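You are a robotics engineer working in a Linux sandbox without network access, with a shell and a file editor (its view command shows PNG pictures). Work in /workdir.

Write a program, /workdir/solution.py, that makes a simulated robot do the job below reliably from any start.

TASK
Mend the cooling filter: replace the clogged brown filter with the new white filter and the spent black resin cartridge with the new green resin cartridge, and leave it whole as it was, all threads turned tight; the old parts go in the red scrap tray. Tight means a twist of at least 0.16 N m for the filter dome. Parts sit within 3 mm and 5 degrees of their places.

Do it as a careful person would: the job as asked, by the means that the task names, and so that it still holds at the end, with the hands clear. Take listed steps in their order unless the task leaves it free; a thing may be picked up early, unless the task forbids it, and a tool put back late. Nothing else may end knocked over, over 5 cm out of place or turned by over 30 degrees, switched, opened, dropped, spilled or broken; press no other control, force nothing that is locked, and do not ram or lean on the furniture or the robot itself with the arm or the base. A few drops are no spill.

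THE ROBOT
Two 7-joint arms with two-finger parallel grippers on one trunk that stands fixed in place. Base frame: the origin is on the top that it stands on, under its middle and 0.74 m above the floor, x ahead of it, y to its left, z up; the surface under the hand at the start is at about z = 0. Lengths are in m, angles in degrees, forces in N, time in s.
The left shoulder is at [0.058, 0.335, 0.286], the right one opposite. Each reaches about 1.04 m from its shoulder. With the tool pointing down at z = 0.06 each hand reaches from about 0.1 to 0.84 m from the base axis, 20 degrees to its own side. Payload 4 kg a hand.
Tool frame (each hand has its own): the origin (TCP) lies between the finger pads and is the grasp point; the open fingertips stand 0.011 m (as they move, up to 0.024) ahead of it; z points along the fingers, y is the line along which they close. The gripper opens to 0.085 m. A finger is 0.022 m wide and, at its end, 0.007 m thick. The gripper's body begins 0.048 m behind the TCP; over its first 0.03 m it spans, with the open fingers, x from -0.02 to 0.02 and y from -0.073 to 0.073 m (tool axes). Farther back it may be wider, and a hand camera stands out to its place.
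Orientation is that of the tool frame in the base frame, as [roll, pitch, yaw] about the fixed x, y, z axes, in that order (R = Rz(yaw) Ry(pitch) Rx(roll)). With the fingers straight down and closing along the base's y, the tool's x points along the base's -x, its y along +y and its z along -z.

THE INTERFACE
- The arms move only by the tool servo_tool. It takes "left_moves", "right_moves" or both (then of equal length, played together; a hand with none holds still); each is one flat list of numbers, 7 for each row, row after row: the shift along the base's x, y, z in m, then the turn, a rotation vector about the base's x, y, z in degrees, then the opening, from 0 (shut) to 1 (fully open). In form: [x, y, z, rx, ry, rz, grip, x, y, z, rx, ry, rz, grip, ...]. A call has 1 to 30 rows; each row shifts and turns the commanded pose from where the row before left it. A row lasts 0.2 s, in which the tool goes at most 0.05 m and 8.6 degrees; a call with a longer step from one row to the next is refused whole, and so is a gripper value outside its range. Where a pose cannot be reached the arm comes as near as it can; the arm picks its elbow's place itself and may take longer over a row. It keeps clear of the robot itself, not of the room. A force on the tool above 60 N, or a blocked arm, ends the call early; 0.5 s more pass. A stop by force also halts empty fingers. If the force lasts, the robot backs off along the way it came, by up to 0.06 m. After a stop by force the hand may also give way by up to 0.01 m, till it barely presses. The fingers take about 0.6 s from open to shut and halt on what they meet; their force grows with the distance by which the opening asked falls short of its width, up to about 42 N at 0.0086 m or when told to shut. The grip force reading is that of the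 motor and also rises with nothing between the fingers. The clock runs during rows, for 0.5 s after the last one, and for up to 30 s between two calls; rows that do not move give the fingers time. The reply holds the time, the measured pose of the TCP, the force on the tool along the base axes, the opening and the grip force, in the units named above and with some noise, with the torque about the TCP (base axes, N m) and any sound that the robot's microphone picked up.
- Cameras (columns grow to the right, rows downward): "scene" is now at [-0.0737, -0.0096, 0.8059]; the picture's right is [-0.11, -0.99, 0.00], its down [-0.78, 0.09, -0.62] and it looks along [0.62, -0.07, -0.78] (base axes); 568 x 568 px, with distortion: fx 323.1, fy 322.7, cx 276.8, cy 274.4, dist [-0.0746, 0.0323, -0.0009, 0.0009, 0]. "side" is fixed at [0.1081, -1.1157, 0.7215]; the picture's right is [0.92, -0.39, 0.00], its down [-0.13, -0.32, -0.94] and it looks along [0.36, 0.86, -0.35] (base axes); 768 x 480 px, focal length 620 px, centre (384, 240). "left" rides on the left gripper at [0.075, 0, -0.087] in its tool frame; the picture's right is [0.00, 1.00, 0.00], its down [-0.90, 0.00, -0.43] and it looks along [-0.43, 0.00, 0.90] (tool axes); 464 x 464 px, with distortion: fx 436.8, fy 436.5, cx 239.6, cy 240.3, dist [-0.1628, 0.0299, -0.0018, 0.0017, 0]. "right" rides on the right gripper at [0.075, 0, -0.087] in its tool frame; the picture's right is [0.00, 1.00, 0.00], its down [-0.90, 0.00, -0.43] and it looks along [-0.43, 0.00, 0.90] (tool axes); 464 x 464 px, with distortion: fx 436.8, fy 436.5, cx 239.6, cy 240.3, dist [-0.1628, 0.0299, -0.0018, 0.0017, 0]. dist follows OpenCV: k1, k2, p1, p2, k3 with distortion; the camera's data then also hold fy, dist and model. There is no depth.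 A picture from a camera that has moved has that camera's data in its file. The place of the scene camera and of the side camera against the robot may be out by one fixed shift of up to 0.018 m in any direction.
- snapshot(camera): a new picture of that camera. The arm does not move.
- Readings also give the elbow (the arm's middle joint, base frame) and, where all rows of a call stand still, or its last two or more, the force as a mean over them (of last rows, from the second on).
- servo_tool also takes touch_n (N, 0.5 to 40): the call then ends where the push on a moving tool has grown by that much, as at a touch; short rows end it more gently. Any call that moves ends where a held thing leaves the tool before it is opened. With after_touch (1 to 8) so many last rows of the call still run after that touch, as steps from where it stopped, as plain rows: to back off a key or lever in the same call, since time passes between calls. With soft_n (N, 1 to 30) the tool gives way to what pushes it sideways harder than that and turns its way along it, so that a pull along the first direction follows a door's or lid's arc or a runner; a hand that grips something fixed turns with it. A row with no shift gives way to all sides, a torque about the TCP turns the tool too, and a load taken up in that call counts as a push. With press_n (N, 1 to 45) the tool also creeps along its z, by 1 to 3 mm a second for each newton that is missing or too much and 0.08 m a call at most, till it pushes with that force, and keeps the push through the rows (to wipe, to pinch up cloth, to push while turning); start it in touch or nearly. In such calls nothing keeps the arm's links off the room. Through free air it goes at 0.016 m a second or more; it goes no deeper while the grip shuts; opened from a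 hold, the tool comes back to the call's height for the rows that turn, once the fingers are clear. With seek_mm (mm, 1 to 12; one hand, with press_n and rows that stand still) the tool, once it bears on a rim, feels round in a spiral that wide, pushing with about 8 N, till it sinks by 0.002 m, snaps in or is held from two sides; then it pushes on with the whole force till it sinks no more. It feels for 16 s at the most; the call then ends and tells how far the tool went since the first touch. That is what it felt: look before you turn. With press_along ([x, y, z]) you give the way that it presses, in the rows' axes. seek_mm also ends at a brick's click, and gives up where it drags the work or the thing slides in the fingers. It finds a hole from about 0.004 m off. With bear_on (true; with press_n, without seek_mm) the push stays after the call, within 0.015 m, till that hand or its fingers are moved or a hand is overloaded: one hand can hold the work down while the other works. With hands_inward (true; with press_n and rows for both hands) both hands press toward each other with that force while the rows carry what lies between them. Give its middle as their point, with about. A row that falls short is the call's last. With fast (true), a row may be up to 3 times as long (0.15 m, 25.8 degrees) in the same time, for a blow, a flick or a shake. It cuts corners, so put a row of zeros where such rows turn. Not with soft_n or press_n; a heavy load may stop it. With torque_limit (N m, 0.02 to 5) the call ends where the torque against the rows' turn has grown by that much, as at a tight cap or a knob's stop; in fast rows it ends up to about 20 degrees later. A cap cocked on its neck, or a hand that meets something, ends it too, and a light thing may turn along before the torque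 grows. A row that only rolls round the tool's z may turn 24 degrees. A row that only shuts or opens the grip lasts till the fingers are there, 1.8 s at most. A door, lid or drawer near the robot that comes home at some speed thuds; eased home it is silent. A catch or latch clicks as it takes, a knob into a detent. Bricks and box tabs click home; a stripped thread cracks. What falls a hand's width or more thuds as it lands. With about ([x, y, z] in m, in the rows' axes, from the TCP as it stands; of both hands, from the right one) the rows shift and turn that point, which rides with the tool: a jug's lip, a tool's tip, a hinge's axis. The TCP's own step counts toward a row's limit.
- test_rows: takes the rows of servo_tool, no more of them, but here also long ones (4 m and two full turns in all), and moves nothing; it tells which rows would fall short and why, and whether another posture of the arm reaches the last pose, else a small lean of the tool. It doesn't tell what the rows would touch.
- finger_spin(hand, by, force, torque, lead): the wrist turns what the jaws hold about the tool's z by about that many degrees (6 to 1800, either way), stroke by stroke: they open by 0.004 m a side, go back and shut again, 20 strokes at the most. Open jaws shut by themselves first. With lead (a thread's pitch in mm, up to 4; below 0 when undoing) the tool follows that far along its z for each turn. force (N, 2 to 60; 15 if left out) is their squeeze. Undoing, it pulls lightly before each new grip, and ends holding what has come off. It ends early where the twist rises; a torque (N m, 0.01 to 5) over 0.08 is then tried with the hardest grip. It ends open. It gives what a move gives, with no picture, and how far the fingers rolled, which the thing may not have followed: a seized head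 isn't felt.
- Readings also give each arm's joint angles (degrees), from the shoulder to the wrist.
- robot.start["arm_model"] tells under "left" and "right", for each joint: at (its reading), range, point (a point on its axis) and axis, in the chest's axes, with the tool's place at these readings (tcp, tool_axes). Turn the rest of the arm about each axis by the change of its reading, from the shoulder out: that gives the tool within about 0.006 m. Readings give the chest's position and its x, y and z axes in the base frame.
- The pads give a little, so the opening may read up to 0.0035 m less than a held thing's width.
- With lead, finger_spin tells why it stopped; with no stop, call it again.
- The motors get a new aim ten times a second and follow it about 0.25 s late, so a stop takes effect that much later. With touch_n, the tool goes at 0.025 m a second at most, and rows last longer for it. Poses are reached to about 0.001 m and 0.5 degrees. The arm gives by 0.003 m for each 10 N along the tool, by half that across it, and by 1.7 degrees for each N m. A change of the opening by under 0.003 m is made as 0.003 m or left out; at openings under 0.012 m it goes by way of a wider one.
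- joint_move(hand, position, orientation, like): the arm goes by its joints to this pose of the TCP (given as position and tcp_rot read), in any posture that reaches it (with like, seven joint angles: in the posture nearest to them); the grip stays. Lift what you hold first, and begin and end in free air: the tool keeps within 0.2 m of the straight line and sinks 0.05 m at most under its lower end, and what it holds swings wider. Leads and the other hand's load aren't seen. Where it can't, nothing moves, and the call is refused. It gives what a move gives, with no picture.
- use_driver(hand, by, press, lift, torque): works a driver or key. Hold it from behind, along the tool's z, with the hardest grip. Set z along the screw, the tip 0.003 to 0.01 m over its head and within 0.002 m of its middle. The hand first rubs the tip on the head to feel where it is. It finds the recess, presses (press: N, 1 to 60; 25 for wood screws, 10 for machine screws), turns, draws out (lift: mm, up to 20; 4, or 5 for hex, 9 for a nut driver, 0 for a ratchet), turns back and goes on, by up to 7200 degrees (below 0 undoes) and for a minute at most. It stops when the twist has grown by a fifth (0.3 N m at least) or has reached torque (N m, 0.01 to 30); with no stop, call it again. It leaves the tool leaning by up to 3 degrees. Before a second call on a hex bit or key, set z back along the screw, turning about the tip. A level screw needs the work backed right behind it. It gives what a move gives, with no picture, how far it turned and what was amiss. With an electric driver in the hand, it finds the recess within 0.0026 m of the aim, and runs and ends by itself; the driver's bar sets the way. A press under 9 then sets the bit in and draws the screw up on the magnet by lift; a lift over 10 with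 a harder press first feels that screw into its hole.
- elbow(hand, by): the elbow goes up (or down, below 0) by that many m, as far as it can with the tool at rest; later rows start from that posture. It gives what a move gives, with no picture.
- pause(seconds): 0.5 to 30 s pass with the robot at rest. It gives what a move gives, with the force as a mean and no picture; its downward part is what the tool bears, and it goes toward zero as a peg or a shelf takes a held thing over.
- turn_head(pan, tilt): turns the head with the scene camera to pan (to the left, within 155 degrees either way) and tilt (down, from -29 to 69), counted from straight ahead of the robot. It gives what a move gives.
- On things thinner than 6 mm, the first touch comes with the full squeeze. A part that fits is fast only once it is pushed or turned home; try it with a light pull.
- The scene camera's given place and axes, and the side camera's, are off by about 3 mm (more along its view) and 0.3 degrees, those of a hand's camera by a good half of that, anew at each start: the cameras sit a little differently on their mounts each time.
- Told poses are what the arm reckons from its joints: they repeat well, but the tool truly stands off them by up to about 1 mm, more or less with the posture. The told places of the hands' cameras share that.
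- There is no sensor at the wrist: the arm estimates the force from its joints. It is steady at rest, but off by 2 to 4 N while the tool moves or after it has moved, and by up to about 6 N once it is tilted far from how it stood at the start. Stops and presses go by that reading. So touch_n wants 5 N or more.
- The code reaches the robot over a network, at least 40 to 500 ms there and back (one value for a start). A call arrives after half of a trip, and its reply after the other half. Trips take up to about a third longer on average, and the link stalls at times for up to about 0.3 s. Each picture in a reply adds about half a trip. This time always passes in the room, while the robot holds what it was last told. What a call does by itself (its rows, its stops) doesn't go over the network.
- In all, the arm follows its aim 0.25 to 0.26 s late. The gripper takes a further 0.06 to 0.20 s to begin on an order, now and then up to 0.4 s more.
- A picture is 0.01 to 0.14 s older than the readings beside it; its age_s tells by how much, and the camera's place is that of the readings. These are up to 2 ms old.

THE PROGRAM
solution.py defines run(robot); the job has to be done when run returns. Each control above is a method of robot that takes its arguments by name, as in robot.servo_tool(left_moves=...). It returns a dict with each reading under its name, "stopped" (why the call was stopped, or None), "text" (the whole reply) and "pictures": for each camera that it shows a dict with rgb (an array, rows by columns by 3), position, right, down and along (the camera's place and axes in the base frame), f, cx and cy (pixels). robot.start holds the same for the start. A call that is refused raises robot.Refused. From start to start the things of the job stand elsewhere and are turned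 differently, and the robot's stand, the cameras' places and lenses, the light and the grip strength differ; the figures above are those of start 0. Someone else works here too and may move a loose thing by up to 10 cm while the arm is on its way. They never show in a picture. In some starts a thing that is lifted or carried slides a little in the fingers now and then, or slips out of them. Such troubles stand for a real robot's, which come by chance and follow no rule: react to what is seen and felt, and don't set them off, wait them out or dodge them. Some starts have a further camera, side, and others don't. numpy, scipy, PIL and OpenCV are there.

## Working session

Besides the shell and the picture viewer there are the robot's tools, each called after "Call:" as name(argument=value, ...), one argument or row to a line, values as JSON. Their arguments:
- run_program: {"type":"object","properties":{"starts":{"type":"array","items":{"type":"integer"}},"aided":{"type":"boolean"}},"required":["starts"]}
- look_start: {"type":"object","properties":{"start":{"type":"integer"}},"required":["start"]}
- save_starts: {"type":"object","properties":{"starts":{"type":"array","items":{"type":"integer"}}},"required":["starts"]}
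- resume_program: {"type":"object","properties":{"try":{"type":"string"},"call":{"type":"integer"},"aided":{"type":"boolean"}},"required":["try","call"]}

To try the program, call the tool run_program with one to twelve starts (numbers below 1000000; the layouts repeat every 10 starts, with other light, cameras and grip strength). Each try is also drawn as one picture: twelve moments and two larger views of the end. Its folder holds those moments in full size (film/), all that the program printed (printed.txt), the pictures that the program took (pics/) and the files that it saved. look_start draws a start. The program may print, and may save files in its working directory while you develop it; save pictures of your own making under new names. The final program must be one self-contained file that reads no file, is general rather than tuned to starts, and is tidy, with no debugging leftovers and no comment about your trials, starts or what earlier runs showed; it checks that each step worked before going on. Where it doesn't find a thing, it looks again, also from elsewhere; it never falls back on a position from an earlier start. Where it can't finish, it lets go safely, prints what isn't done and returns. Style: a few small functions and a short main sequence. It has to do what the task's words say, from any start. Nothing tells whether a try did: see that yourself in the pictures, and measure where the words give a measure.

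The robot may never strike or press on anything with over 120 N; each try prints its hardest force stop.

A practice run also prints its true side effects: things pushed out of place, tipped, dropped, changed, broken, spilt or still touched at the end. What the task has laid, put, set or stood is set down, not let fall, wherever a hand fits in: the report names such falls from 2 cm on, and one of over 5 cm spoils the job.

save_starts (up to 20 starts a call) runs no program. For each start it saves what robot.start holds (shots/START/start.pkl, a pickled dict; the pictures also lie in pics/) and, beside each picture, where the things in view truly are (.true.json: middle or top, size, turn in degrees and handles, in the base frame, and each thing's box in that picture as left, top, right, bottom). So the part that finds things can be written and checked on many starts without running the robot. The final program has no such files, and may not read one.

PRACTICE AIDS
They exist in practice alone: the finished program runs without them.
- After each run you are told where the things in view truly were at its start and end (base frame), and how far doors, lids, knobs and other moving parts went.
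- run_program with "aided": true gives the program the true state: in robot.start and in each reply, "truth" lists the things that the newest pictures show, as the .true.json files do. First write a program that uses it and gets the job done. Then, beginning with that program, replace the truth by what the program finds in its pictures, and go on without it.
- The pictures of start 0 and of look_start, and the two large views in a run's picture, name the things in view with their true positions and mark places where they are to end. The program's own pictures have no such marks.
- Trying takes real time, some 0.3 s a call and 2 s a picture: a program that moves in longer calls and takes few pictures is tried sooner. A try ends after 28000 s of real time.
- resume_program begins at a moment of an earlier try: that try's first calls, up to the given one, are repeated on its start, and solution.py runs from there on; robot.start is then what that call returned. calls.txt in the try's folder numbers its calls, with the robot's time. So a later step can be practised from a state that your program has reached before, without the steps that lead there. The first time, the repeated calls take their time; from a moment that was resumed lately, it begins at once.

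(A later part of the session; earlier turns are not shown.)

Call:
run_program(
  starts=[2,3,6,8,9,10],
)

```text
start 2: the program ran to its end; ended at 954 s after 501 calls; force stops 0; side effects: none; picture: runs/018_start2/film.png
truly, at the start (base frame, m): cooling filter block middle [0.481, -0.067, 0.074], turned 56.0 degrees; new white filter middle [0.438, -0.368, 0.047], turned 96.0 degrees; new green resin cartridge middle [0.43, -0.296, 0.047], turned 96.0 degrees; filter dome middle [0.441, -0.112, 0.095], turned 56.0 degrees; filter dome middle [0.507, -0.012, 0.095], turned 56.0 degrees; yellow locking bar middle [0.474, -0.062, 0.148], turned 56.0 degrees; clogged brown filter middle [0.441, -0.112, 0.081], turned 56.0 degrees; spent black resin cartridge middle [0.507, -0.012, 0.081], turned 56.0 degrees; red scrap tray top [0.503, 0.22, 0.004], turned 112.0 degrees; spares tray middle [0.434, -0.332, 0.007], turned 96.0 degrees; red scrap tray middle [0.503, 0.22, 0.018], turned 112.0 degrees; cooling filter leaflet middle [0.176, -0.028, 0.133], turned 93.0 degrees
truly, at the end (base frame, m): cooling filter block middle [0.48, -0.067, 0.074], turned 56.0 degrees; new white filter middle [0.439, -0.112, 0.081], turned 63.0 degrees; new green resin cartridge middle [0.507, -0.012, 0.081], turned 62.0 degrees; filter dome middle [0.439, -0.112, 0.095], turned 81.0 degrees; filter dome middle [0.507, -0.013, 0.095], turned -126.0 degrees; yellow locking bar middle [0.473, -0.062, 0.148], turned 56.0 degrees; clogged brown filter middle [0.483, 0.261, 0.047], turned 112.0 degrees; spent black resin cartridge middle [0.517, 0.177, 0.047], turned 112.0 degrees; red scrap tray top [0.503, 0.22, 0.004], turned 112.0 degrees; spares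 tray middle [0.434, -0.332, 0.007], turned 96.0 degrees; red scrap tray middle [0.503, 0.22, 0.018], turned 112.0 degrees
The cooling filter is mended.

start 3: the program ran to its end; ended at 851 s after 503 calls; force stops 0; side effects: none; picture: runs/018_start3/film.png
truly, at the start (base frame, m): cooling filter block middle [0.472, 0.068, 0.074], turned 97.0 degrees; new white filter middle [0.527, -0.225, 0.047], turned 103.0 degrees; new green resin cartridge middle [0.511, -0.155, 0.047], turned 103.0 degrees; filter dome middle [0.472, 0.007, 0.095], turned 97.0 degrees; filter dome middle [0.457, 0.126, 0.095], turned 97.0 degrees; yellow locking bar middle [0.465, 0.067, 0.148], turned 97.0 degrees; clogged brown filter middle [0.472, 0.007, 0.081], turned 97.0 degrees; spent black resin cartridge middle [0.457, 0.126, 0.081], turned 97.0 degrees; red scrap tray top [0.446, 0.311, 0.004], turned 87.0 degrees; red scrap tray middle [0.446, 0.311, 0.018], turned 87.0 degrees; spares tray middle [0.519, -0.19, 0.007], turned 103.0 degrees; cooling filter leaflet middle [0.171, 0.054, 0.133], turned 89.0 degrees
truly, at the end (base frame, m): cooling filter block middle [0.472, 0.068, 0.074], turned 98.0 degrees; new white filter middle [0.472, 0.008, 0.081], turned 110.0 degrees; new green resin cartridge middle [0.456, 0.127, 0.081], turned 110.0 degrees; filter dome middle [0.472, 0.008, 0.095], turned 168.0 degrees; filter dome middle [0.456, 0.126, 0.095], turned -45.0 degrees; yellow locking bar middle [0.464, 0.067, 0.148], turned 98.0 degrees; clogged brown filter middle [0.445, 0.358, 0.047], turned 86.0 degrees; spent black resin cartridge middle [0.438, 0.268, 0.047], turned 86.0 degrees; red scrap tray top [0.446, 0.311, 0.004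], turned 87.0 degrees; red scrap tray middle [0.446, 0.311, 0.018], turned 87.0 degrees; spares tray middle [0.519, -0.19, 0.007], turned 103.0 degrees
The cooling filter is mended.

start 6: the program ran to its end; ended at 887 s after 495 calls; force stops 0; side effects: none; picture: runs/018_start6/film.png
truly, at the start (base frame, m): cooling filter block middle [0.491, -0.026, 0.074], turned 96.0 degrees; new white filter middle [0.53, -0.328, 0.047], turned 109.0 degrees; new green resin cartridge middle [0.507, -0.26, 0.047], turned 109.0 degrees; filter dome middle [0.49, -0.087, 0.095], turned 96.0 degrees; filter dome middle [0.477, 0.033, 0.095], turned 96.0 degrees; yellow locking bar middle [0.484, -0.027, 0.148], turned 96.0 degrees; clogged brown filter middle [0.49, -0.087, 0.081], turned 96.0 degrees; spent black resin cartridge middle [0.477, 0.033, 0.081], turned 96.0 degrees; red scrap tray top [0.542, 0.227, 0.004], turned 102.0 degrees; spares tray middle [0.518, -0.294, 0.007], turned 109.0 degrees; red scrap tray middle [0.542, 0.227, 0.018], turned 102.0 degrees; cooling filter leaflet middle [0.177, -0.003, 0.133], turned 88.0 degrees
truly, at the end (base frame, m): cooling filter block middle [0.492, -0.026, 0.074], turned 96.0 degrees; new white filter middle [0.49, -0.086, 0.081], turned 114.0 degrees; new green resin cartridge middle [0.477, 0.033, 0.081], turned 115.0 degrees; filter dome middle [0.49, -0.087, 0.095], turned 160.0 degrees; filter dome middle [0.477, 0.033, 0.095], turned -50.0 degrees; yellow locking bar middle [0.484, -0.027, 0.148], turned 97.0 degrees; clogged brown filter middle [0.531, 0.271, 0.047], turned 103.0 degrees; spent black resin cartridge middle [0.549, 0.182, 0.047], turned 102.0 degrees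; red scrap tray top [0.542, 0.227, 0.004], turned 102.0 degrees; spares tray middle [0.518, -0.294, 0.007], turned 109.0 degrees; red scrap tray middle [0.542, 0.227, 0.018], turned 102.0 degrees
The cooling filter is mended.

start 8: the program ran to its end; ended at 917 s after 521 calls; force stops 0; side effects: none; picture: runs/018_start8/film.png
truly, at the start (base frame, m): cooling filter block middle [0.453, -0.095, 0.074], turned 99.0 degrees; new white filter middle [0.539, -0.374, 0.047], turned 95.0 degrees; new green resin cartridge middle [0.532, -0.303, 0.047], turned 95.0 degrees; filter dome middle [0.455, -0.155, 0.095], turned 99.0 degrees; filter dome middle [0.436, -0.037, 0.095], turned 99.0 degrees; yellow locking bar middle [0.445, -0.096, 0.148], turned 99.0 degrees; clogged brown filter middle [0.455, -0.155, 0.081], turned 99.0 degrees; spent black resin cartridge middle [0.436, -0.037, 0.081], turned 99.0 degrees; red scrap tray top [0.536, 0.214, 0.004], turned 91.0 degrees; spares tray middle [0.536, -0.338, 0.007], turned 95.0 degrees; red scrap tray middle [0.536, 0.214, 0.018], turned 91.0 degrees; cooling filter leaflet middle [0.174, -0.021, 0.133], turned 92.0 degrees
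truly, at the end (base frame, m): cooling filter block middle [0.452, -0.096, 0.074], turned 99.0 degrees; new white filter middle [0.453, -0.156, 0.081], turned 104.0 degrees; new green resin cartridge middle [0.435, -0.037, 0.081], turned 107.0 degrees; filter dome middle [0.453, -0.156, 0.095], turned 174.0 degrees; filter dome middle [0.435, -0.037, 0.095], turned -43.0 degrees; yellow locking bar middle [0.444, -0.097, 0.148], turned 99.0 degrees; clogged brown filter middle [0.53, 0.259, 0.047], turned 100.0 degrees; spent black resin cartridge middle [0.533, 0.169, 0.047], turned 97.0 degrees; red scrap tray top [0.536, 0.214, 0.004], turned 91.0 degrees; spares tray middle [0.536, -0.338, 0.007], turned 95.0 degrees; red scrap tray middle [0.536, 0.214, 0.018], turned 91.0 degrees
The cooling filter is mended.

start 9: the program ran to its end; ended at 988 s after 495 calls; force stops 0; side effects: none; picture: runs/018_start9/film.png
truly, at the start (base frame, m): cooling filter block middle [0.493, -0.09, 0.074], turned 56.0 degrees; new white filter middle [0.488, -0.365, 0.047], turned 80.0 degrees; new green resin cartridge middle [0.501, -0.294, 0.047], turned 80.0 degrees; filter dome middle [0.453, -0.135, 0.095], turned 56.0 degrees; filter dome middle [0.519, -0.035, 0.095], turned 56.0 degrees; yellow locking bar middle [0.486, -0.085, 0.148], turned 56.0 degrees; clogged brown filter middle [0.453, -0.135, 0.081], turned 56.0 degrees; spent black resin cartridge middle [0.519, -0.035, 0.081], turned 56.0 degrees; red scrap tray top [0.441, 0.199, 0.004], turned 64.0 degrees; red scrap tray middle [0.441, 0.199, 0.018], turned 64.0 degrees; spares tray middle [0.494, -0.329, 0.007], turned 80.0 degrees; cooling filter leaflet middle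 [0.178, -0.043, 0.133], turned 94.0 degrees
truly, at the end (base frame, m): cooling filter block middle [0.492, -0.089, 0.074], turned 56.0 degrees; new white filter middle [0.452, -0.134, 0.081], turned 46.0 degrees; new green resin cartridge middle [0.518, -0.035, 0.081], turned 46.0 degrees; filter dome middle [0.452, -0.135, 0.095], turned 82.0 degrees; filter dome middle [0.518, -0.035, 0.095], turned -128.0 degrees; yellow locking bar middle [0.485, -0.085, 0.148], turned 56.0 degrees; clogged brown filter middle [0.459, 0.24, 0.047], turned 64.0 degrees; spent black resin cartridge middle [0.42, 0.158, 0.047], turned 63.0 degrees; red scrap tray top [0.441, 0.199, 0.004], turned 64.0 degrees; spares tray middle [0.494, -0.329, 0.007], turned 80.0 degrees; red scrap tray middle [0.441, 0.199, 0.018], turned 64.0 degrees
The cooling filter is mended.

start 10: the program ran to its end; ended at 919 s after 490 calls; force stops 0; side effects: none; picture: runs/018_start10/film.png
truly, at the start (base frame, m): cooling filter block middle [0.486, -0.047, 0.074], turned 112.0 degrees; new white filter middle [0.466, -0.336, 0.047], turned 68.0 degrees; new green resin cartridge middle [0.493, -0.269, 0.047], turned 68.0 degrees; filter dome middle [0.501, -0.105, 0.095], turned 112.0 degrees; filter dome middle [0.455, 0.006, 0.095], turned 112.0 degrees; yellow locking bar middle [0.478, -0.05, 0.148], turned 112.0 degrees; clogged brown filter middle [0.501, -0.105, 0.081], turned 112.0 degrees; spent black resin cartridge middle [0.455, 0.006, 0.081], turned 112.0 degrees; red scrap tray top [0.516, 0.221, 0.004], turned 91.0 degrees; red scrap tray middle [0.516, 0.221, 0.018], turned 91.0 degrees; spares tray middle [0.48, -0.302, 0.007], turned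 68.0 degrees; cooling filter leaflet middle [0.17, -0.056, 0.133], turned 87.0 degrees
truly, at the end (base frame, m): cooling filter block middle [0.485, -0.048, 0.074], turned 112.0 degrees; new white filter middle [0.5, -0.106, 0.081], turned 90.0 degrees; new green resin cartridge middle [0.455, 0.005, 0.081], turned 90.0 degrees; filter dome middle [0.5, -0.106, 0.095], turned -166.0 degrees; filter dome middle [0.455, 0.005, 0.095], turned -13.0 degrees; yellow locking bar middle [0.477, -0.051, 0.148], turned 112.0 degrees; clogged brown filter middle [0.511, 0.265, 0.047], turned 90.0 degrees; spent black resin cartridge middle [0.512, 0.177, 0.047], turned 90.0 degrees; red scrap tray top [0.516, 0.22, 0.004], turned 91.0 degrees; spares tray middle [0.48, -0.302, 0.007], turned 68.0 degrees; red scrap tray middle [0.516, 0.22, 0.018], turned 91.0 degrees
The cooling filter is mended.
```

```bash
cd /workdir/runs && cut -c1-200 018_start9/trace.txt | head -150
```

```text
   2.8 > calibrate(R filter block)
   5.6   = find(filter block) [  0.4638  -0.0643   0.151  -59.6775] q 0.55 pic 1
   9.1   = find(filter block) [  0.4852  -0.0809   0.151  -34.0353] q 1.0 pic 2
  11.6   = find(filter block) [  0.4835  -0.0819   0.151  -33.9998] q 1.0 pic 3
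  34.4 < calibrate(R filter block) None [ 0.4195 -0.3806  0.3203] 0.0 0.0852 ([0.4, 1.2, -0.4], -0.09, [-53, 15, -56, 94, 12, 78, 175])
  34.4 > calibrate(L filter block)
  38.1   = find(filter block) [  0.4852  -0.0842   0.151  -33.9319] q 0.9 pic 9
  59.1 < calibrate(L filter block) None [0.4186 0.3798 0.3209] 0.0 0.0852 ([-0.9, 0.5, -1.9], -0.09, [-54, 15, -58, 94, 13, 78, 174])
  65.3 = find(cap) [ 0.5188 -0.035   0.151  11.1661] q 1.0 pic 15
  74.0 = press(L 20) None [ 0.5209 -0.0304  0.088 ] 70.0 0.0492 ([-1.8, 4.8, 19.4], 0.28, [-14, 78, -47, 77, -27, 55, 122])
  74.0 > take(R locking bar)
  78.3   = find(locking bar) [  0.487   -0.0842   0.165  -33.7944] q 0.65 pic 16
  88.3   = feel(R 0.166) False [ 0.4863 -0.0835  0.1672] -33.8 0.0437 ([-0.9, 0.8, 0.5], 0.06, [6, 38, -39, 88, 27, 63, 94])
  88.3   = measure(locking bar) [  0.4855  -0.0846   0.1671 -33.7973] q 0.58 pic 17
  94.8   = grasp(R locking bar) True [ 0.4856 -0.0849  0.1693] -33.8 0.024 ([-1.2, -1.6, -0.1], -0.12, [6, 38, -39, 88, 26, 63, 94])
 100.5      ! right ['heard: pop']
 100.5   = loosen(locking bar R) None [ 0.486  -0.0846  0.1829] -33.8 0.024 ([-3.4, -3.8, -4.9], -0.28, [6, 37, -40, 87, 26, 65, 95])
 102.1 < take(R locking bar) None [ 0.486  -0.0847  0.2414] -33.8 0.024 ([-0.1, 0.3, -2.0], -0.16, [6, 34, -42, 81, 23, 74, 97])
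 104.2 = press(L 1) None [ 0.5208 -0.0307  0.088 ] 70.0 0.0492 ([1.0, -0.3, 1.7], 0.07, [-14, 78, -47, 77, -27, 55, 122])
 114.7 > bring(R locking bar)
 118.3   = bare_spot(R) [ 0.34  -0.4    0.034  0.   ] [ 0.37   -0.4007  0.3411] 0.0 0.024 ([-0.9, -0.7, -2.0], -0.16, [-83, 15, -86, 98, 15, 82, 175])
 131.6   = feel(R 0.07500000000000001) False [ 0.34   -0.4002  0.0758] 0.0 0.024 ([0.2, 1.1, 0.1], -0.01, [-57, 39, -62, 132, 56, 42, 134])
 131.6   = in_hand(R) [ 0.3401 -0.4003  0.073   0.3077] [ 0.34   -0.4002  0.0758] 0.0 0.024 ([0.2, 1.1, 0.1], -0.01, [-57, 39, -62, 132, 56, 42, 134]) q 0.09 pic 19
 137.8   = feel(R 0.023000000000000003) True [ 0.34   -0.3998  0.0382] -0.4 0.024 ([0.0, -0.3, 1.2], 0.08, [-51, 43, -52, 134, 66, 36, 126])
 137.8   = in_hand(R) [ 0.34   -0.3999  0.0357 -0.2858] [ 0.34   -0.3998  0.0382] -0.4 0.024 ([0.0, -0.3, 1.2], 0.08, [-51, 43, -52, 134, 66, 36, 126]) q 0.08 pic 20
 137.8   = lower(R [ 0.34  -0.4    0.034  0.   ]) True [ 0.34   -0.3998  0.0382] -0.4 0.024 ([0.0, -0.3, 1.2], 0.08, [-51, 43, -52, 134, 66, 36, 126])
 144.0   = measure(locking bar) [ 0.3404 -0.3998  0.0353 -0.274 ] q 0.67 pic 22
 144.0   = stands(R locking bar) True [ 0.3394 -0.3996  0.2398] 0.0 0.0427 ([-1.0, -0.7, -0.6], -0.21, [-83, 28, -94, 116, 30, 69, 157])
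 144.0 < bring(R locking bar) None [ 0.3394 -0.3996  0.2398] 0.0 0.0427 ([-1.0, -0.7, -0.6], -0.21, [-83, 28, -94, 116, 30, 69, 157])
 144.0 > bring(R dome)
 144.0   > take(R dome)
 149.3     = find(dome) [  0.4527  -0.1353   0.151  -78.8339] q 1.0 pic 23
 160.0     = feel(R 0.156) False [ 0.4527 -0.1359  0.1542] -78.8 0.0619 ([-0.4, 1.2, 0.0], 0.22, [-3, 35, -45, 100, 29, 57, 48])
 160.0     = measure(dome) [  0.4527  -0.135    0.1526 -78.8339] q 0.82 pic 24
 165.2     = grasp(R dome) True [ 0.4525 -0.1349  0.1563] -78.8 0.0401 ([0.0, 0.0, -1.3], -0.06, [-3, 35, -45, 100, 29, 58, 48])
 216.6     = feel(R 0.18) True [ 0.4525 -0.1362  0.1643] -35.0 0.0401 ([-1.1, -0.3, -2.0], -0.08, [-16, 51, -77, 99, 52, 74, 72])
 229.7     = feel(R 0.18) False [ 0.4527 -0.1351  0.1804] -35.0 0.0401 ([0.2, 0.4, -2.1], -0.28, [-16, 50, -78, 98, 50, 76, 73])
 229.7     = loosen(dome R) None [ 0.4527 -0.1351  0.1804] -35.0 0.0401 ([0.2, 0.4, -2.1], -0.28, [-16, 50, -78, 98, 50, 76, 73])
 231.8   < take(R dome) None [ 0.4529 -0.1352  0.2811] -35.0 0.0401 ([-0.9, 0.2, -2.1], -0.2, [-17, 43, -84, 86, 43, 88, 80])
 233.9   = bare_spot(R) [ 0.347 -0.032  0.113  0.   ] [ 0.3705 -0.1197  0.3408] 0.0 0.0401 ([1.8, 0.2, -1.5], -0.13, [-18, 41, -99, 89, 40, 97, 102])
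 246.0   = feel(R 0.158) False [ 0.3473 -0.032   0.1575] 0.0 0.0396 ([-0.8, 0.9, 0.2], 0.05, [1, 52, -80, 104, 54, 73, 84])
 246.0   = in_hand(R) [ 0.3473 -0.032   0.1517  0.    ] [ 0.3473 -0.032   0.1575] 0.0 0.0396 ([-0.8, 0.9, 0.2], 0.05, [1, 52, -80, 104, 54, 73, 84]) q 0.61 pic 26
 255.0   = feel(R 0.10600000000000001) True [ 0.3472 -0.0313  0.1193] 0.2 0.0396 ([1.1, 1.5, -0.3], -0.08, [3, 55, -76, 107, 58, 70, 81])
 255.0   = in_hand(R) [ 0.3472 -0.0313  0.1132  0.2   ] [ 0.3472 -0.0313  0.1193] 0.2 0.0396 ([1.1, 1.5, -0.3], -0.08, [3, 55, -76, 107, 58, 70, 81]) q 0.63 pic 27
 255.0   = lower(R [ 0.347 -0.032  0.113  0.   ]) True [ 0.3472 -0.0313  0.1193] 0.2 0.0396 ([1.1, 1.5, -0.3], -0.08, [3, 55, -76, 107, 58, 70, 81])
 261.1   = measure(dome) [ 0.347  -0.0317  0.1134  0.    ] q 0.76 pic 29
 261.1   = stands(R dome) True [ 0.3457 -0.0314  0.2801] 0.0 0.0624 ([-0.9, 2.0, -0.1], -0.15, [-1, 43, -88, 91, 43, 88, 91])
 261.1 < bring(R dome) None [ 0.3457 -0.0314  0.2801] 0.0 0.0624 ([-0.9, 2.0, -0.1], -0.15, [-1, 43, -88, 91, 43, 88, 91])
 264.8 > bring(L dome)
 264.8   > take(L dome)
 269.8     = find(dome) [ 0.5195 -0.0354  0.151  11.1661] q 1.0 pic 30
 280.5     = feel(L 0.156) False [ 0.5202 -0.0352  0.1525] 11.2 0.0619 ([-1.7, -0.6, -1.8], 0.09, [20, 51, -41, 67, 32, 73, 110])
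 280.5     = measure(dome) [ 0.5195 -0.0355  0.1512 11.1661] q 0.71 pic 31
 287.0     = grasp(L dome) True [ 0.5201 -0.0356  0.1536] 11.2 0.0401 ([0.2, 1.1, -1.8], -0.04, [20, 51, -41, 66, 32, 73, 110])
 348.6     = feel(L 0.18) False [ 0.5188 -0.0353  0.1776] 265.0 0.0401 ([-1.1, -0.7, -2.3], -0.19, [65, 54, 63, 68, -46, 83, -95])
 348.6     = loosen(dome L) None [ 0.5188 -0.0353  0.1776] 265.0 0.0401 ([-1.1, -0.7, -2.3], -0.19, [65, 54, 63, 68, -46, 83, -95])
 350.7   < take(L dome) None [ 0.5188 -0.035   0.2772] 265.0 0.0401 ([-0.1, -0.3, -2.2], -0.07, [63, 49, 65, 55, -44, 96, -100])
 359.9   = bare_spot(L) [0.333 0.064 0.113 0.   ] [0.3679 0.1195 0.3386] 0.0 0.0401 ([-0.2, 0.9, -3.6], 0.01, [46, 8, 14, 92, -2, 80, 148])
 370.7   = feel(L 0.158) False [0.3332 0.0645 0.1556] 0.0 0.0401 ([-0.4, 1.1, -2.5], 0.12, [54, 21, 13, 112, -6, 47, 142])
 370.7   = in_hand(L) [0.3331 0.0645 0.154  0.    ] [0.3332 0.0645 0.1556] 0.0 0.0401 ([-0.4, 1.1, -2.5], 0.12, [54, 21, 13, 112, -6, 47, 142]) q 0.14 pic 33
 378.5   = feel(L 0.10600000000000001) True [0.3331 0.0641 0.1153] 0.3 0.0401 ([-2.1, 0.8, -0.5], 0.06, [52, 25, 11, 115, -7, 40, 142])
 378.5   = in_hand(L) [0.333  0.0642 0.1135 0.3002] [0.3331 0.0641 0.1153] 0.3 0.0401 ([-2.1, 0.8, -0.5], 0.06, [52, 25, 11, 115, -7, 40, 142]) q 0.15 pic 34
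 378.5   = lower(L [0.333 0.064 0.113 0.   ]) True [0.3331 0.0641 0.1153] 0.3 0.0401 ([-2.1, 0.8, -0.5], 0.06, [52, 25, 11, 115, -7, 40, 142])
 384.6   = measure(dome) [0.3336 0.0642 0.113  0.    ] q 0.75 pic 36
 384.6   = stands(L dome) True [0.3323 0.0639 0.2807] 0.0 0.0624 ([-0.6, 0.0, -1.3], -0.05, [52, 12, 10, 99, -2, 70, 138])
 384.6 < bring(L dome) None [0.3323 0.0639 0.2807] 0.0 0.0624 ([-0.6, 0.0, -1.3], -0.05, [52, 12, 10, 99, -2, 70, 138])
 389.4 > take(L brown cartridge)
 394.5   = find(brown cartridge) [ 0.4531 -0.1356  0.123  11.1661] q 0.78 pic 37
 405.7   = feel(L 0.118) False [ 0.4536 -0.1352  0.117 ] 11.2 0.0583 ([-0.1, 1.3, -1.2], -0.02, [33, 56, -39, 63, 33, 71, 100])
 405.7   = measure(brown cartridge) [ 0.4534 -0.1355  0.1223 11.1661] q 0.62 pic 38
 411.8   = grasp(L brown cartridge) True [ 0.4535 -0.1353  0.1168] 11.2 0.0372 ([-0.1, 1.0, -1.3], -0.07, [33, 56, -39, 63, 33, 71, 100])
 415.4   = loosen(brown cartridge L) None [ 0.4533 -0.1354  0.1248] 11.2 0.0372 ([-0.5, 1.1, -2.0], -0.26, [33, 55, -39, 62, 33, 72, 100])
 417.6 < take(L brown cartridge) None [ 0.4537 -0.1349  0.2493] 11.2 0.0372 ([-0.4, 0.6, -2.2], -0.23, [35, 50, -40, 49, 29, 89, 104])
 417.6 > bring(L brown cartridge)
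 421.0   = find(scrap tray) [  0.44    0.2     0.035 -26.   ] q 0.62 pic 39
 423.9   = find(scrap tray) [  0.44    0.2     0.035 -26.   ] q 0.62 pic 40
 423.9   = scrap_spot(scrap tray 1 L) [ 0.4597  0.2404  0.089  19.    ] [0.3859 0.2257 0.3394] -26.0 0.0372 ([-0.3, 1.8, -1.9], -0.1, [-38, 13, -68, 94, 12, 81, 175])
 434.6   = feel(L 0.124) False [0.4596 0.2405 0.1241] 19.0 0.0372 ([-0.9, 0.0, -1.9], 0.13, [-16, 34, -42, 108, 29, 49, 121])
 434.6   = in_hand(L) [ 0.4596  0.2406  0.1299 19.    ] [0.4596 0.2405 0.1241] 19.0 0.0372 ([-0.9, 0.0, -1.9], 0.13, [-16, 34, -42, 108, 29, 49, 121]) q 0.14 pic 41
 441.2   = feel(L 0.07200000000000001) True [0.4598 0.2402 0.0829] 18.8 0.0372 ([-0.2, 0.2, -0.6], 0.13, [-13, 38, -38, 110, 34, 43, 117])
 441.2   = in_hand(L) [ 0.4598  0.2401  0.0887 18.8   ] [0.4598 0.2402 0.0829] 18.8 0.0372 ([-0.2, 0.2, -0.6], 0.13, [-13, 38, -38, 110, 34, 43, 117]) q 0.14 pic 42
 441.2   = lower(L [ 0.4597  0.2404  0.089  19.    ]) True [0.4598 0.2402 0.0829] 18.8 0.0372 ([-0.2, 0.2, -0.6], 0.13, [-13, 38, -38, 110, 34, 43, 117])
 447.3   = measure(brown cartridge) [ 0.459   0.2398  0.0893 19.    ] q 0.82 pic 44
 447.3   = stands(L brown cartridge) True [0.4588 0.2401 0.2503] 19.0 0.0576 ([-0.4, 0.6, -0.8], -0.13, [-22, 24, -49, 96, 19, 69, 130])
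 447.3 < bring(L brown cartridge) None [0.4588 0.2401 0.2503] 19.0 0.0576 ([-0.4, 0.6, -0.8], -0.13, [-22, 24, -49, 96, 19, 69, 130])
 450.0 > bring(R white cartridge)
 450.0   > take(R white cartridge)
 453.6     = find(white cartridge) [  0.4874  -0.3647   0.089  -45.    ] q 0.94 pic 45
 456.2     = find(white cartridge) [  0.4879  -0.3647   0.089  -45.    ] q 0.84 pic 46
 468.3     = feel(R 0.084) False [ 0.4884 -0.3646  0.0826] -45.0 0.0583 ([1.0, 0.5, 1.3], 0.07, [-45, 58, -72, 106, 62, 67, 85])
 468.3     = measure(white cartridge) [  0.4876  -0.3645   0.0895 -45.    ] q 0.8 pic 47
 473.3     = grasp(R white cartridge) True [ 0.4876 -0.3641  0.0836] -45.0 0.0365 ([0.7, 0.8, 0.7], -0.14, [-45, 58, -72, 106, 61, 67, 85])
 477.0     = loosen(white cartridge R) None [ 0.4876 -0.3645  0.0914] -45.0 0.0365 ([0.5, 1.3, -2.1], -0.24, [-45, 58, -73, 106, 60, 68, 86])
 479.7   < take(R white cartridge) None [ 0.4872 -0.3646  0.2488] -45.0 0.0365 ([-0.2, 0.5, -1.0], -0.21, [-50, 46, -85, 92, 46, 85, 96])
 482.0   = find(empty socket) [  0.4523  -0.1354   0.038  -78.8339] q 0.98 pic 48
 482.0   = socket_spot(empty socket R) [  0.4523  -0.1354   0.123  -78.8339] [ 0.4529 -0.1356  0.2485] -78.8 0.0365 ([0.2, -0.7, -0.4], -0.09, [-15, 38, -70, 90, 36, 77, 42])
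 492.6   = feel(R 0.158) False [ 0.4523 -0.1354  0.1575] -78.8 0.0365 ([-1.0, 0.6, 0.0], 0.13, [-12, 44, -64, 100, 43, 65, 36])
 492.6   = in_hand(R) [  0.4524  -0.1355   0.1637 -78.8339] [ 0.4523 -0.1354  0.1575] -78.8 0.0365 ([-1.0, 0.6, 0.0], 0.13, [-12, 44, -64, 100, 43, 65, 36]) q 0.17 pic 49
 501.6   = feel(R 0.106) True [ 0.452  -0.1352  0.1179] -79.0 0.0365 ([-0.7, 0.9, 0.8], 0.09, [-10, 46, -60, 103, 46, 60, 33])
 501.6   = in_hand(R) [  0.452   -0.1352   0.1237 -78.9998] [ 0.452  -0.1352  0.1179] -79.0 0.0365 ([-0.7, 0.9, 0.8], 0.09, [-10, 46, -60, 103, 46, 60, 33]) q 0.17 pic 50
 501.6   = lower(R [  0.4523  -0.1354   0.123  -78.8339]) True [ 0.452  -0.1352  0.1179] -79.0 0.0365 ([-0.7, 0.9, 0.8], 0.09, [-10, 46, -60, 103, 46, 60, 33])
 507.6   = measure(white cartridge) [  0.4521  -0.1352   0.1234 -78.8339] q 0.78 pic 52
 507.6   = stands(R white cartridge) True [ 0.4517 -0.1352  0.2497] -78.8 0.0581 ([-0.7, -0.7, 0.6], -0.22, [-14, 37, -69, 91, 35, 77, 42])
 507.6 < bring(R white cartridge) None [ 0.4517 -0.1352  0.2497] -78.8 0.0581 ([-0.7, -0.7, 0.6], -0.22, [-14, 37, -69, 91, 35, 77, 42])
 511.5 > take(L black cartridge)
 516.0   = find(black cartridge) [ 0.5191 -0.0355  0.123  11.1661] q 0.74 pic 53
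 524.5   = feel(L 0.118) False [ 0.5192 -0.0353  0.1167] 11.2 0.0576 ([-0.1, 0.6, -1.2], 0.15, [20, 54, -39, 69, 33, 68, 109])
 524.5   = measure(black cartridge) [ 0.519  -0.0357  0.1228 11.1661] q 0.6 pic 54
 531.1   = grasp(L black cartridge) True [ 0.5193 -0.0354  0.1171] 11.2 0.0372 ([-0.4, 0.1, -0.9], 0.09, [20, 53, -39, 69, 33, 68, 109])
 534.8   = loosen(black cartridge L) None [ 0.5188 -0.0353  0.1247] 11.2 0.0372 ([-1.1, 0.0, -2.5], -0.11, [20, 53, -39, 69, 33, 69, 109])
 537.1 < take(L black cartridge) None [ 0.519  -0.0352  0.2487] 11.2 0.0372 ([-1.1, 0.4, -2.3], -0.06, [22, 47, -42, 56, 29, 86, 114])
 537.1 > bring(L black cartridge)
 539.8   = find(scrap tray) [  0.44    0.2     0.035 -26.   ] q 0.6 pic 55
 539.8   = scrap_spot(scrap tray -1 L) [ 0.4203  0.1596  0.089  19.    ] [0.386  0.2261 0.3388] -26.0 0.0372 ([-1.3, 0.8, -2.4], 0.0, [-38, 13, -69, 94, 13, 81, 174])
 550.6   = feel(L 0.124) False [0.4207 0.1599 0.1246] 19.0 0.0372 ([0.7, -0.8, -1.8], 0.22, [-4, 33, -43, 110, 30, 49, 107])
 550.6   = in_hand(L) [ 0.4205  0.16    0.1296 19.    ] [0.4207 0.1599 0.1246] 19.0 0.0372 ([0.7, -0.8, -1.8], 0.22, [-4, 33, -43, 110, 30, 49, 107]) q 0.11 pic 56
 558.5   = feel(L 0.07200000000000001) True [0.4203 0.1589 0.0831] 19.1 0.0372 ([-1.3, 1.6, -0.8], 0.26, [-1, 37, -39, 112, 34, 43, 103])
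 558.5   = in_hand(L) [ 0.4201  0.1589  0.0888 19.1   ] [0.4203 0.1589 0.0831] 19.1 0.0372 ([-1.3, 1.6, -0.8], 0.26, [-1, 37, -39, 112, 34, 43, 103]) q 0.12 pic 57
 558.5   = lower(L [ 0.4203  0.1596  0.089  19.    ]) True [0.4203 0.1589 0.0831] 19.1 0.0372 ([-1.3, 1.6, -0.8], 0.26, [-1, 37, -39, 112, 34, 43, 103])
 564.6   = measure(black cartridge) [ 0.4208  0.1589  0.0882 19.    ] q 0.62 pic 59
 564.6   = stands(L black cartridge) True [0.4198 0.1595 0.25  ] 19.0 0.0581 ([-0.8, 0.6, -2.8], -0.07, [-12, 23, -51, 98, 19, 68, 116])
 564.6 < bring(L black cartridge) None [0.4198 0.1595 0.25  ] 19.0 0.0581 ([-0.8, 0.6, -2.8], -0.07, [-12, 23, -51, 98, 19, 68, 116])
 567.5 > bring(R green cartridge)
 567.5   > take(R green cartridge)
 570.9     = find(green cartridge) [  0.501  -0.294   0.089 -45.   ] q 0.97 pic 60
 573.2     = find(green cartridge) [  0.5009  -0.294    0.089  -45.    ] q 0.91 pic 61
 586.6     = feel(R 0.084) False [ 0.5003 -0.2936  0.0831] -45.0 0.0581 ([-0.5, 2.2, 0.4], 0.02, [-35, 58, -71, 104, 62, 66, 77])
 586.6     = measure(green cartridge) [  0.5007  -0.2938   0.0893 -45.    ] q 0.69 pic 62
 592.6     = grasp(R green cartridge) True [ 0.5002 -0.2938  0.0832] -45.0 0.0365 ([-0.2, 0.4, -0.6], -0.1, [-35, 58, -71, 104, 62, 66, 77])
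 596.4     = loosen(green cartridge R) None [ 0.5006 -0.2938  0.0913] -45.0 0.0365 ([-0.6, 0.7, -2.6], -0.22, [-35, 57, -71, 104, 61, 67, 78])
 599.0   < take(R green cartridge) None [ 0.5003 -0.2935  0.2488] -45.0 0.0365 ([-1.1, 0.2, -1.4], -0.32, [-39, 46, -82, 90, 46, 84, 88])
 601.5   = find(empty socket) [  0.5184  -0.0355   0.038  -78.8339] q 0.93 pic 63
 601.5   = socket_spot(empty socket R) [  0.5184  -0.0355   0.123  -78.8339] [ 0.5186 -0.0351  0.2487] -78.8 0.0365 ([-0.5, -0.9, -2.7], -0.12, [5, 48, -63, 68, 42, 86, 40])
 609.6   = feel(R 0.158) False [ 0.5181 -0.035   0.1575] -78.8 0.0365 ([-1.2, -0.4, 0.2], 0.04, [4, 53, -60, 77, 46, 75, 36])
 609.6   = in_hand(R) [  0.5184  -0.0351   0.1633 -78.8339] [ 0.5181 -0.035   0.1575] -78.8 0.0365 ([-1.2, -0.4, 0.2], 0.04, [4, 53, -60, 77, 46, 75, 36]) q 0.14 pic 64
 616.1   = feel(R 0.106) True [ 0.5184 -0.0354  0.1174] -78.7 0.0365 ([-1.9, -0.5, -0.1], 0.02, [5, 56, -58, 80, 49, 71, 34])
 616.1   = in_hand(R) [  0.5186  -0.0355   0.1236 -78.699 ] [ 0.5184 -0.0354  0.1174] -78.7 0.0365 ([-1.9, -0.5, -0.1], 0.02, [5, 56, -58, 80, 49, 71, 34]) q 0.15 pic 65
 616.1   = lower(R [  0.5184  -0.0355   0.123  -78.8339]) True [ 0.5184 -0.0354  0.1174] -78.7 0.0365 ([-1.9, -0.5, -0.1], 0.02, [5, 56, -58, 80, 49, 71, 34])
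 622.0   = measure(green cartridge) [  0.5187  -0.0354   0.1233 -78.8339] q 0.71 pic 67
 622.0   = stands(R green cartridge) True [ 0.5177 -0.0347  0.2504] -78.8 0.0583 ([0.0, 0.4, -0.2], -0.18, [5, 48, -63, 68, 41, 86, 40])
 622.0 < bring(R green cartridge) None [ 0.5177 -0.0347  0.2504] -78.8 0.0583 ([0.0, 0.4, -0.2], -0.18, [5, 48, -63, 68, 41, 86, 40])
 626.1 > bring(R dome)
 626.1   > take(R dome)
 630.6     = find(dome) [ 0.3469 -0.0317  0.1134  0.    ] q 1.0 pic 68
 643.8     = feel(R 0.11843677218240817) False [ 0.3471 -0.0313  0.1189] 0.0 0.0624 ([-0.7, -0.2, 0.4], 0.04, [4, 51, -72, 107, 54, 66, 84])
 643.8     = measure(dome) [ 0.347  -0.032   0.1135  0.    ] q 0.72 pic 69
 649.0     = grasp(R dome) True [ 0.3468 -0.0323  0.1189] 0.0 0.0396 ([0.1, -0.4, 0.5], -0.01, [4, 51, -72, 107, 54, 66, 84])
 650.5     = feel(R 0.13346364808004177) False [ 0.3474 -0.0328  0.1349] 0.0 0.0396 ([-0.8, 0.0, -2.8], -0.23, [3, 50, -73, 106, 52, 67, 85])
 650.5     = loosen(dome R) None [ 0.3474 -0.0328  0.1349] 0.0 0.0396 ([-0.8, 0.0, -2.8], -0.23, [3, 50, -73, 106, 52, 67, 85])
 653.0   < take(R dome) None [ 0.3472 -0.0325  0.2812] 0.0 0.0396 ([-0.5, 0.3, -3.5], -0.42, [-1, 40, -84, 91, 40, 85, 95])
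```

```bash
cd /workdir/runs && for r in 018_*; do echo "== $r"; grep -E '!!|   ! |\? move|\) None .*pic|(grasp|lower|stands|screw_down|snap_home)\(.*\) False|roll .* False' $r/trace.txt | cut -c1-210; done
```

```text
== 018_start10
  86.8      ! right ['heard: pop']
 383.8   = find(scrap tray) None q 0.7 pic 38
 703.4     roll -27 False gained 4.6 [ 0.4995 -0.106   0.1558] ([1.4, 0.0, 0.6], -0.03, [41, 34, 22, 90, -15, 58, -33])
 704.7     roll -27 False gained 0.1 [ 0.4995 -0.106   0.1558] ([0.4, -0.7, 0.5], -0.05, [41, 34, 22, 90, -14, 58, -33])
 838.9     roll -27 False gained 2.4 [0.4548 0.0048 0.1561] ([0.0, -1.9, 0.5], -0.08, [24, 38, -27, 86, 19, 60, 22])
 840.2     roll -27 False gained 0.1 [0.4548 0.0048 0.1561] ([-0.9, -1.5, 0.5], 0.01, [24, 38, -27, 86, 19, 60, 22])
 901.0        ! right ['heard: snap']
== 018_start2
  91.3      ! right ['heard: pop']
 721.4     roll -27 False gained 9.2 [ 0.4389 -0.1124  0.1559] ([-0.3, -0.2, 0.3], 0.08, [32, 27, 3, 102, -2, 52, -24])
 726.2     roll -27 False gained 10.7 [ 0.4389 -0.1123  0.1558] ([-1.0, -0.2, 0.4], 0.14, [34, 27, 6, 102, -3, 52, -34])
 730.8     roll -27 False gained 10.0 [ 0.4389 -0.1123  0.1557] ([-1.5, 0.8, 1.4], 0.15, [36, 27, 8, 102, -5, 52, -42])
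 732.2     roll -27 False gained 0.2 [ 0.4388 -0.1122  0.1557] ([-1.5, 0.9, 1.0], 0.11, [36, 27, 8, 102, -5, 52, -42])
 863.6     roll -27 False gained 17.6 [ 0.5065 -0.0116  0.1557] ([0.2, 1.3, 0.4], 0.14, [21, 46, -32, 74, 24, 67, 11])
 867.9     roll -27 False gained 9.9 [ 0.5067 -0.0115  0.1556] ([-0.6, 0.8, 0.1], 0.16, [20, 46, -34, 73, 26, 68, 19])
 869.1     roll -27 False gained 0.0 [ 0.5067 -0.0115  0.1556] ([-0.6, 0.5, -0.2], 0.13, [20, 46, -34, 73, 26, 68, 19])
 935.3        ! right ['heard: snap']
== 018_start3
  79.6      ! right ['heard: pop']
 638.7     roll -27 False gained 1.7 [0.473  0.0076 0.1563] ([0.2, -2.1, 0.7], 0.14, [57, 40, 31, 82, -21, 63, -38])
 639.9     roll -27 False gained 0.0 [0.473  0.0076 0.1563] ([0.0, -1.4, 0.4], 0.18, [57, 40, 31, 82, -21, 63, -38])
 759.5     roll -27 False gained 2.3 [0.4568 0.1272 0.1563] ([-0.1, -0.3, -1.0], -0.01, [20, 28, -10, 100, 6, 52, 44])
 760.7     roll -27 False gained 0.1 [0.4568 0.1272 0.1563] ([-1.0, -0.9, -0.7], 0.15, [20, 28, -10, 100, 6, 52, 44])
 785.5     = measure(locking bar) None q 0.0 pic 82
 785.5     = grasp(R locking bar) False [ 0.3381 -0.3995  0.0354] 0.1 0.0436 ([-1.7, -0.8, -0.2], 0.25, [-51, 43, -52, 135, 67, 35, 126])
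 834.7        ! right ['heard: snap']
== 018_start6
  86.1      ! right ['heard: pop']
 373.8   = find(scrap tray) None q 0.75 pic 38
 682.9     roll -27 False gained 24.5 [ 0.4907 -0.0868  0.1555] ([-2.2, -0.8, 2.0], 0.05, [30, 33, 2, 90, -1, 57, -40])
 684.0     roll -27 False gained 0.0 [ 0.4907 -0.0868  0.1555] ([-0.9, -0.2, 2.0], -0.05, [30, 33, 1, 90, -1, 57, -40])
 802.8     roll -27 False gained 2.0 [0.4775 0.0329 0.1556] ([-0.2, -0.5, 0.5], 0.04, [26, 37, -16, 86, 12, 59, 4])
 813.1     roll -27 False gained -0.6 [0.4775 0.0332 0.1554] ([-0.8, -1.2, 0.7], -0.09, [22, 38, -23, 86, 17, 59, 26])
 814.4     roll -27 False gained 0.4 [0.4775 0.0332 0.1554] ([-0.8, -1.2, -0.3], 0.01, [22, 38, -23, 86, 17, 59, 27])
 870.4        ! right ['heard: snap']
== 018_start8
  83.2      ! right ['heard: pop']
 364.2   = find(scrap tray) None q 0.75 pic 38
 658.5     roll -27 False gained 24.8 [ 0.4547 -0.1559  0.1571] ([2.0, -0.6, 1.0], -0.14, [41, 27, 25, 103, -15, 53, -21])
 662.0     roll -27 False gained 4.9 [ 0.4547 -0.1559  0.1571] ([1.2, -0.7, 1.1], -0.26, [42, 27, 26, 103, -15, 53, -25])
 663.2     roll -27 False gained 0.1 [ 0.4547 -0.1559  0.1571] ([1.3, -1.0, 1.0], -0.12, [42, 27, 26, 103, -15, 53, -26])
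 783.9     roll -27 False gained 13.1 [ 0.4361 -0.0381  0.1558] ([-0.8, -0.6, 0.5], 0.16, [31, 39, -23, 82, 16, 61, 3])
 789.6     roll -27 False gained 11.7 [ 0.436  -0.0382  0.1557] ([0.9, -0.8, 0.9], 0.12, [30, 40, -26, 82, 18, 62, 13])
 790.8     roll -27 False gained 0.0 [ 0.436  -0.0382  0.1557] ([0.8, -0.8, 0.8], 0.11, [30, 40, -26, 82, 18, 62, 13])
 817.2     = measure(locking bar) None q 0.01 pic 84
 817.2     = grasp(R locking bar) False [ 0.3387 -0.397   0.0343] -0.4 0.0432 ([2.0, -1.0, 1.9], -0.05, [-48, 42, -49, 135, 66, 33, 125])
 848.8        ! right ['stopped in row 5 (right hand): the held thing left the tool; the commanded pose is now the measured one']
 900.5        ! right ['heard: snap']
== 018_start9
 100.5      ! right ['heard: pop']
 751.6     roll -27 False gained 4.2 [ 0.4527 -0.1356  0.1561] ([-2.9, 0.1, 0.9], -0.08, [31, 27, 7, 101, -4, 52, -41])
 753.0     roll -27 False gained 0.1 [ 0.4526 -0.1356  0.1561] ([-2.1, 0.4, 1.0], 0.07, [31, 27, 7, 101, -4, 52, -41])
 892.7     roll -27 False gained 16.7 [ 0.5185 -0.0358  0.1561] ([0.0, -0.1, -0.6], 0.18, [24, 48, -31, 68, 24, 70, 10])
 897.9     roll -27 False gained 11.1 [ 0.5185 -0.0357  0.156 ] ([-0.4, 0.9, 0.1], 0.1, [23, 49, -33, 68, 26, 70, 20])
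 899.2     roll -27 False gained 0.0 [ 0.5185 -0.0357  0.156 ] ([-0.3, 1.0, -0.1], 0.06, [23, 49, -33, 68, 26, 70, 20])
 969.2        ! right ['heard: snap']
```

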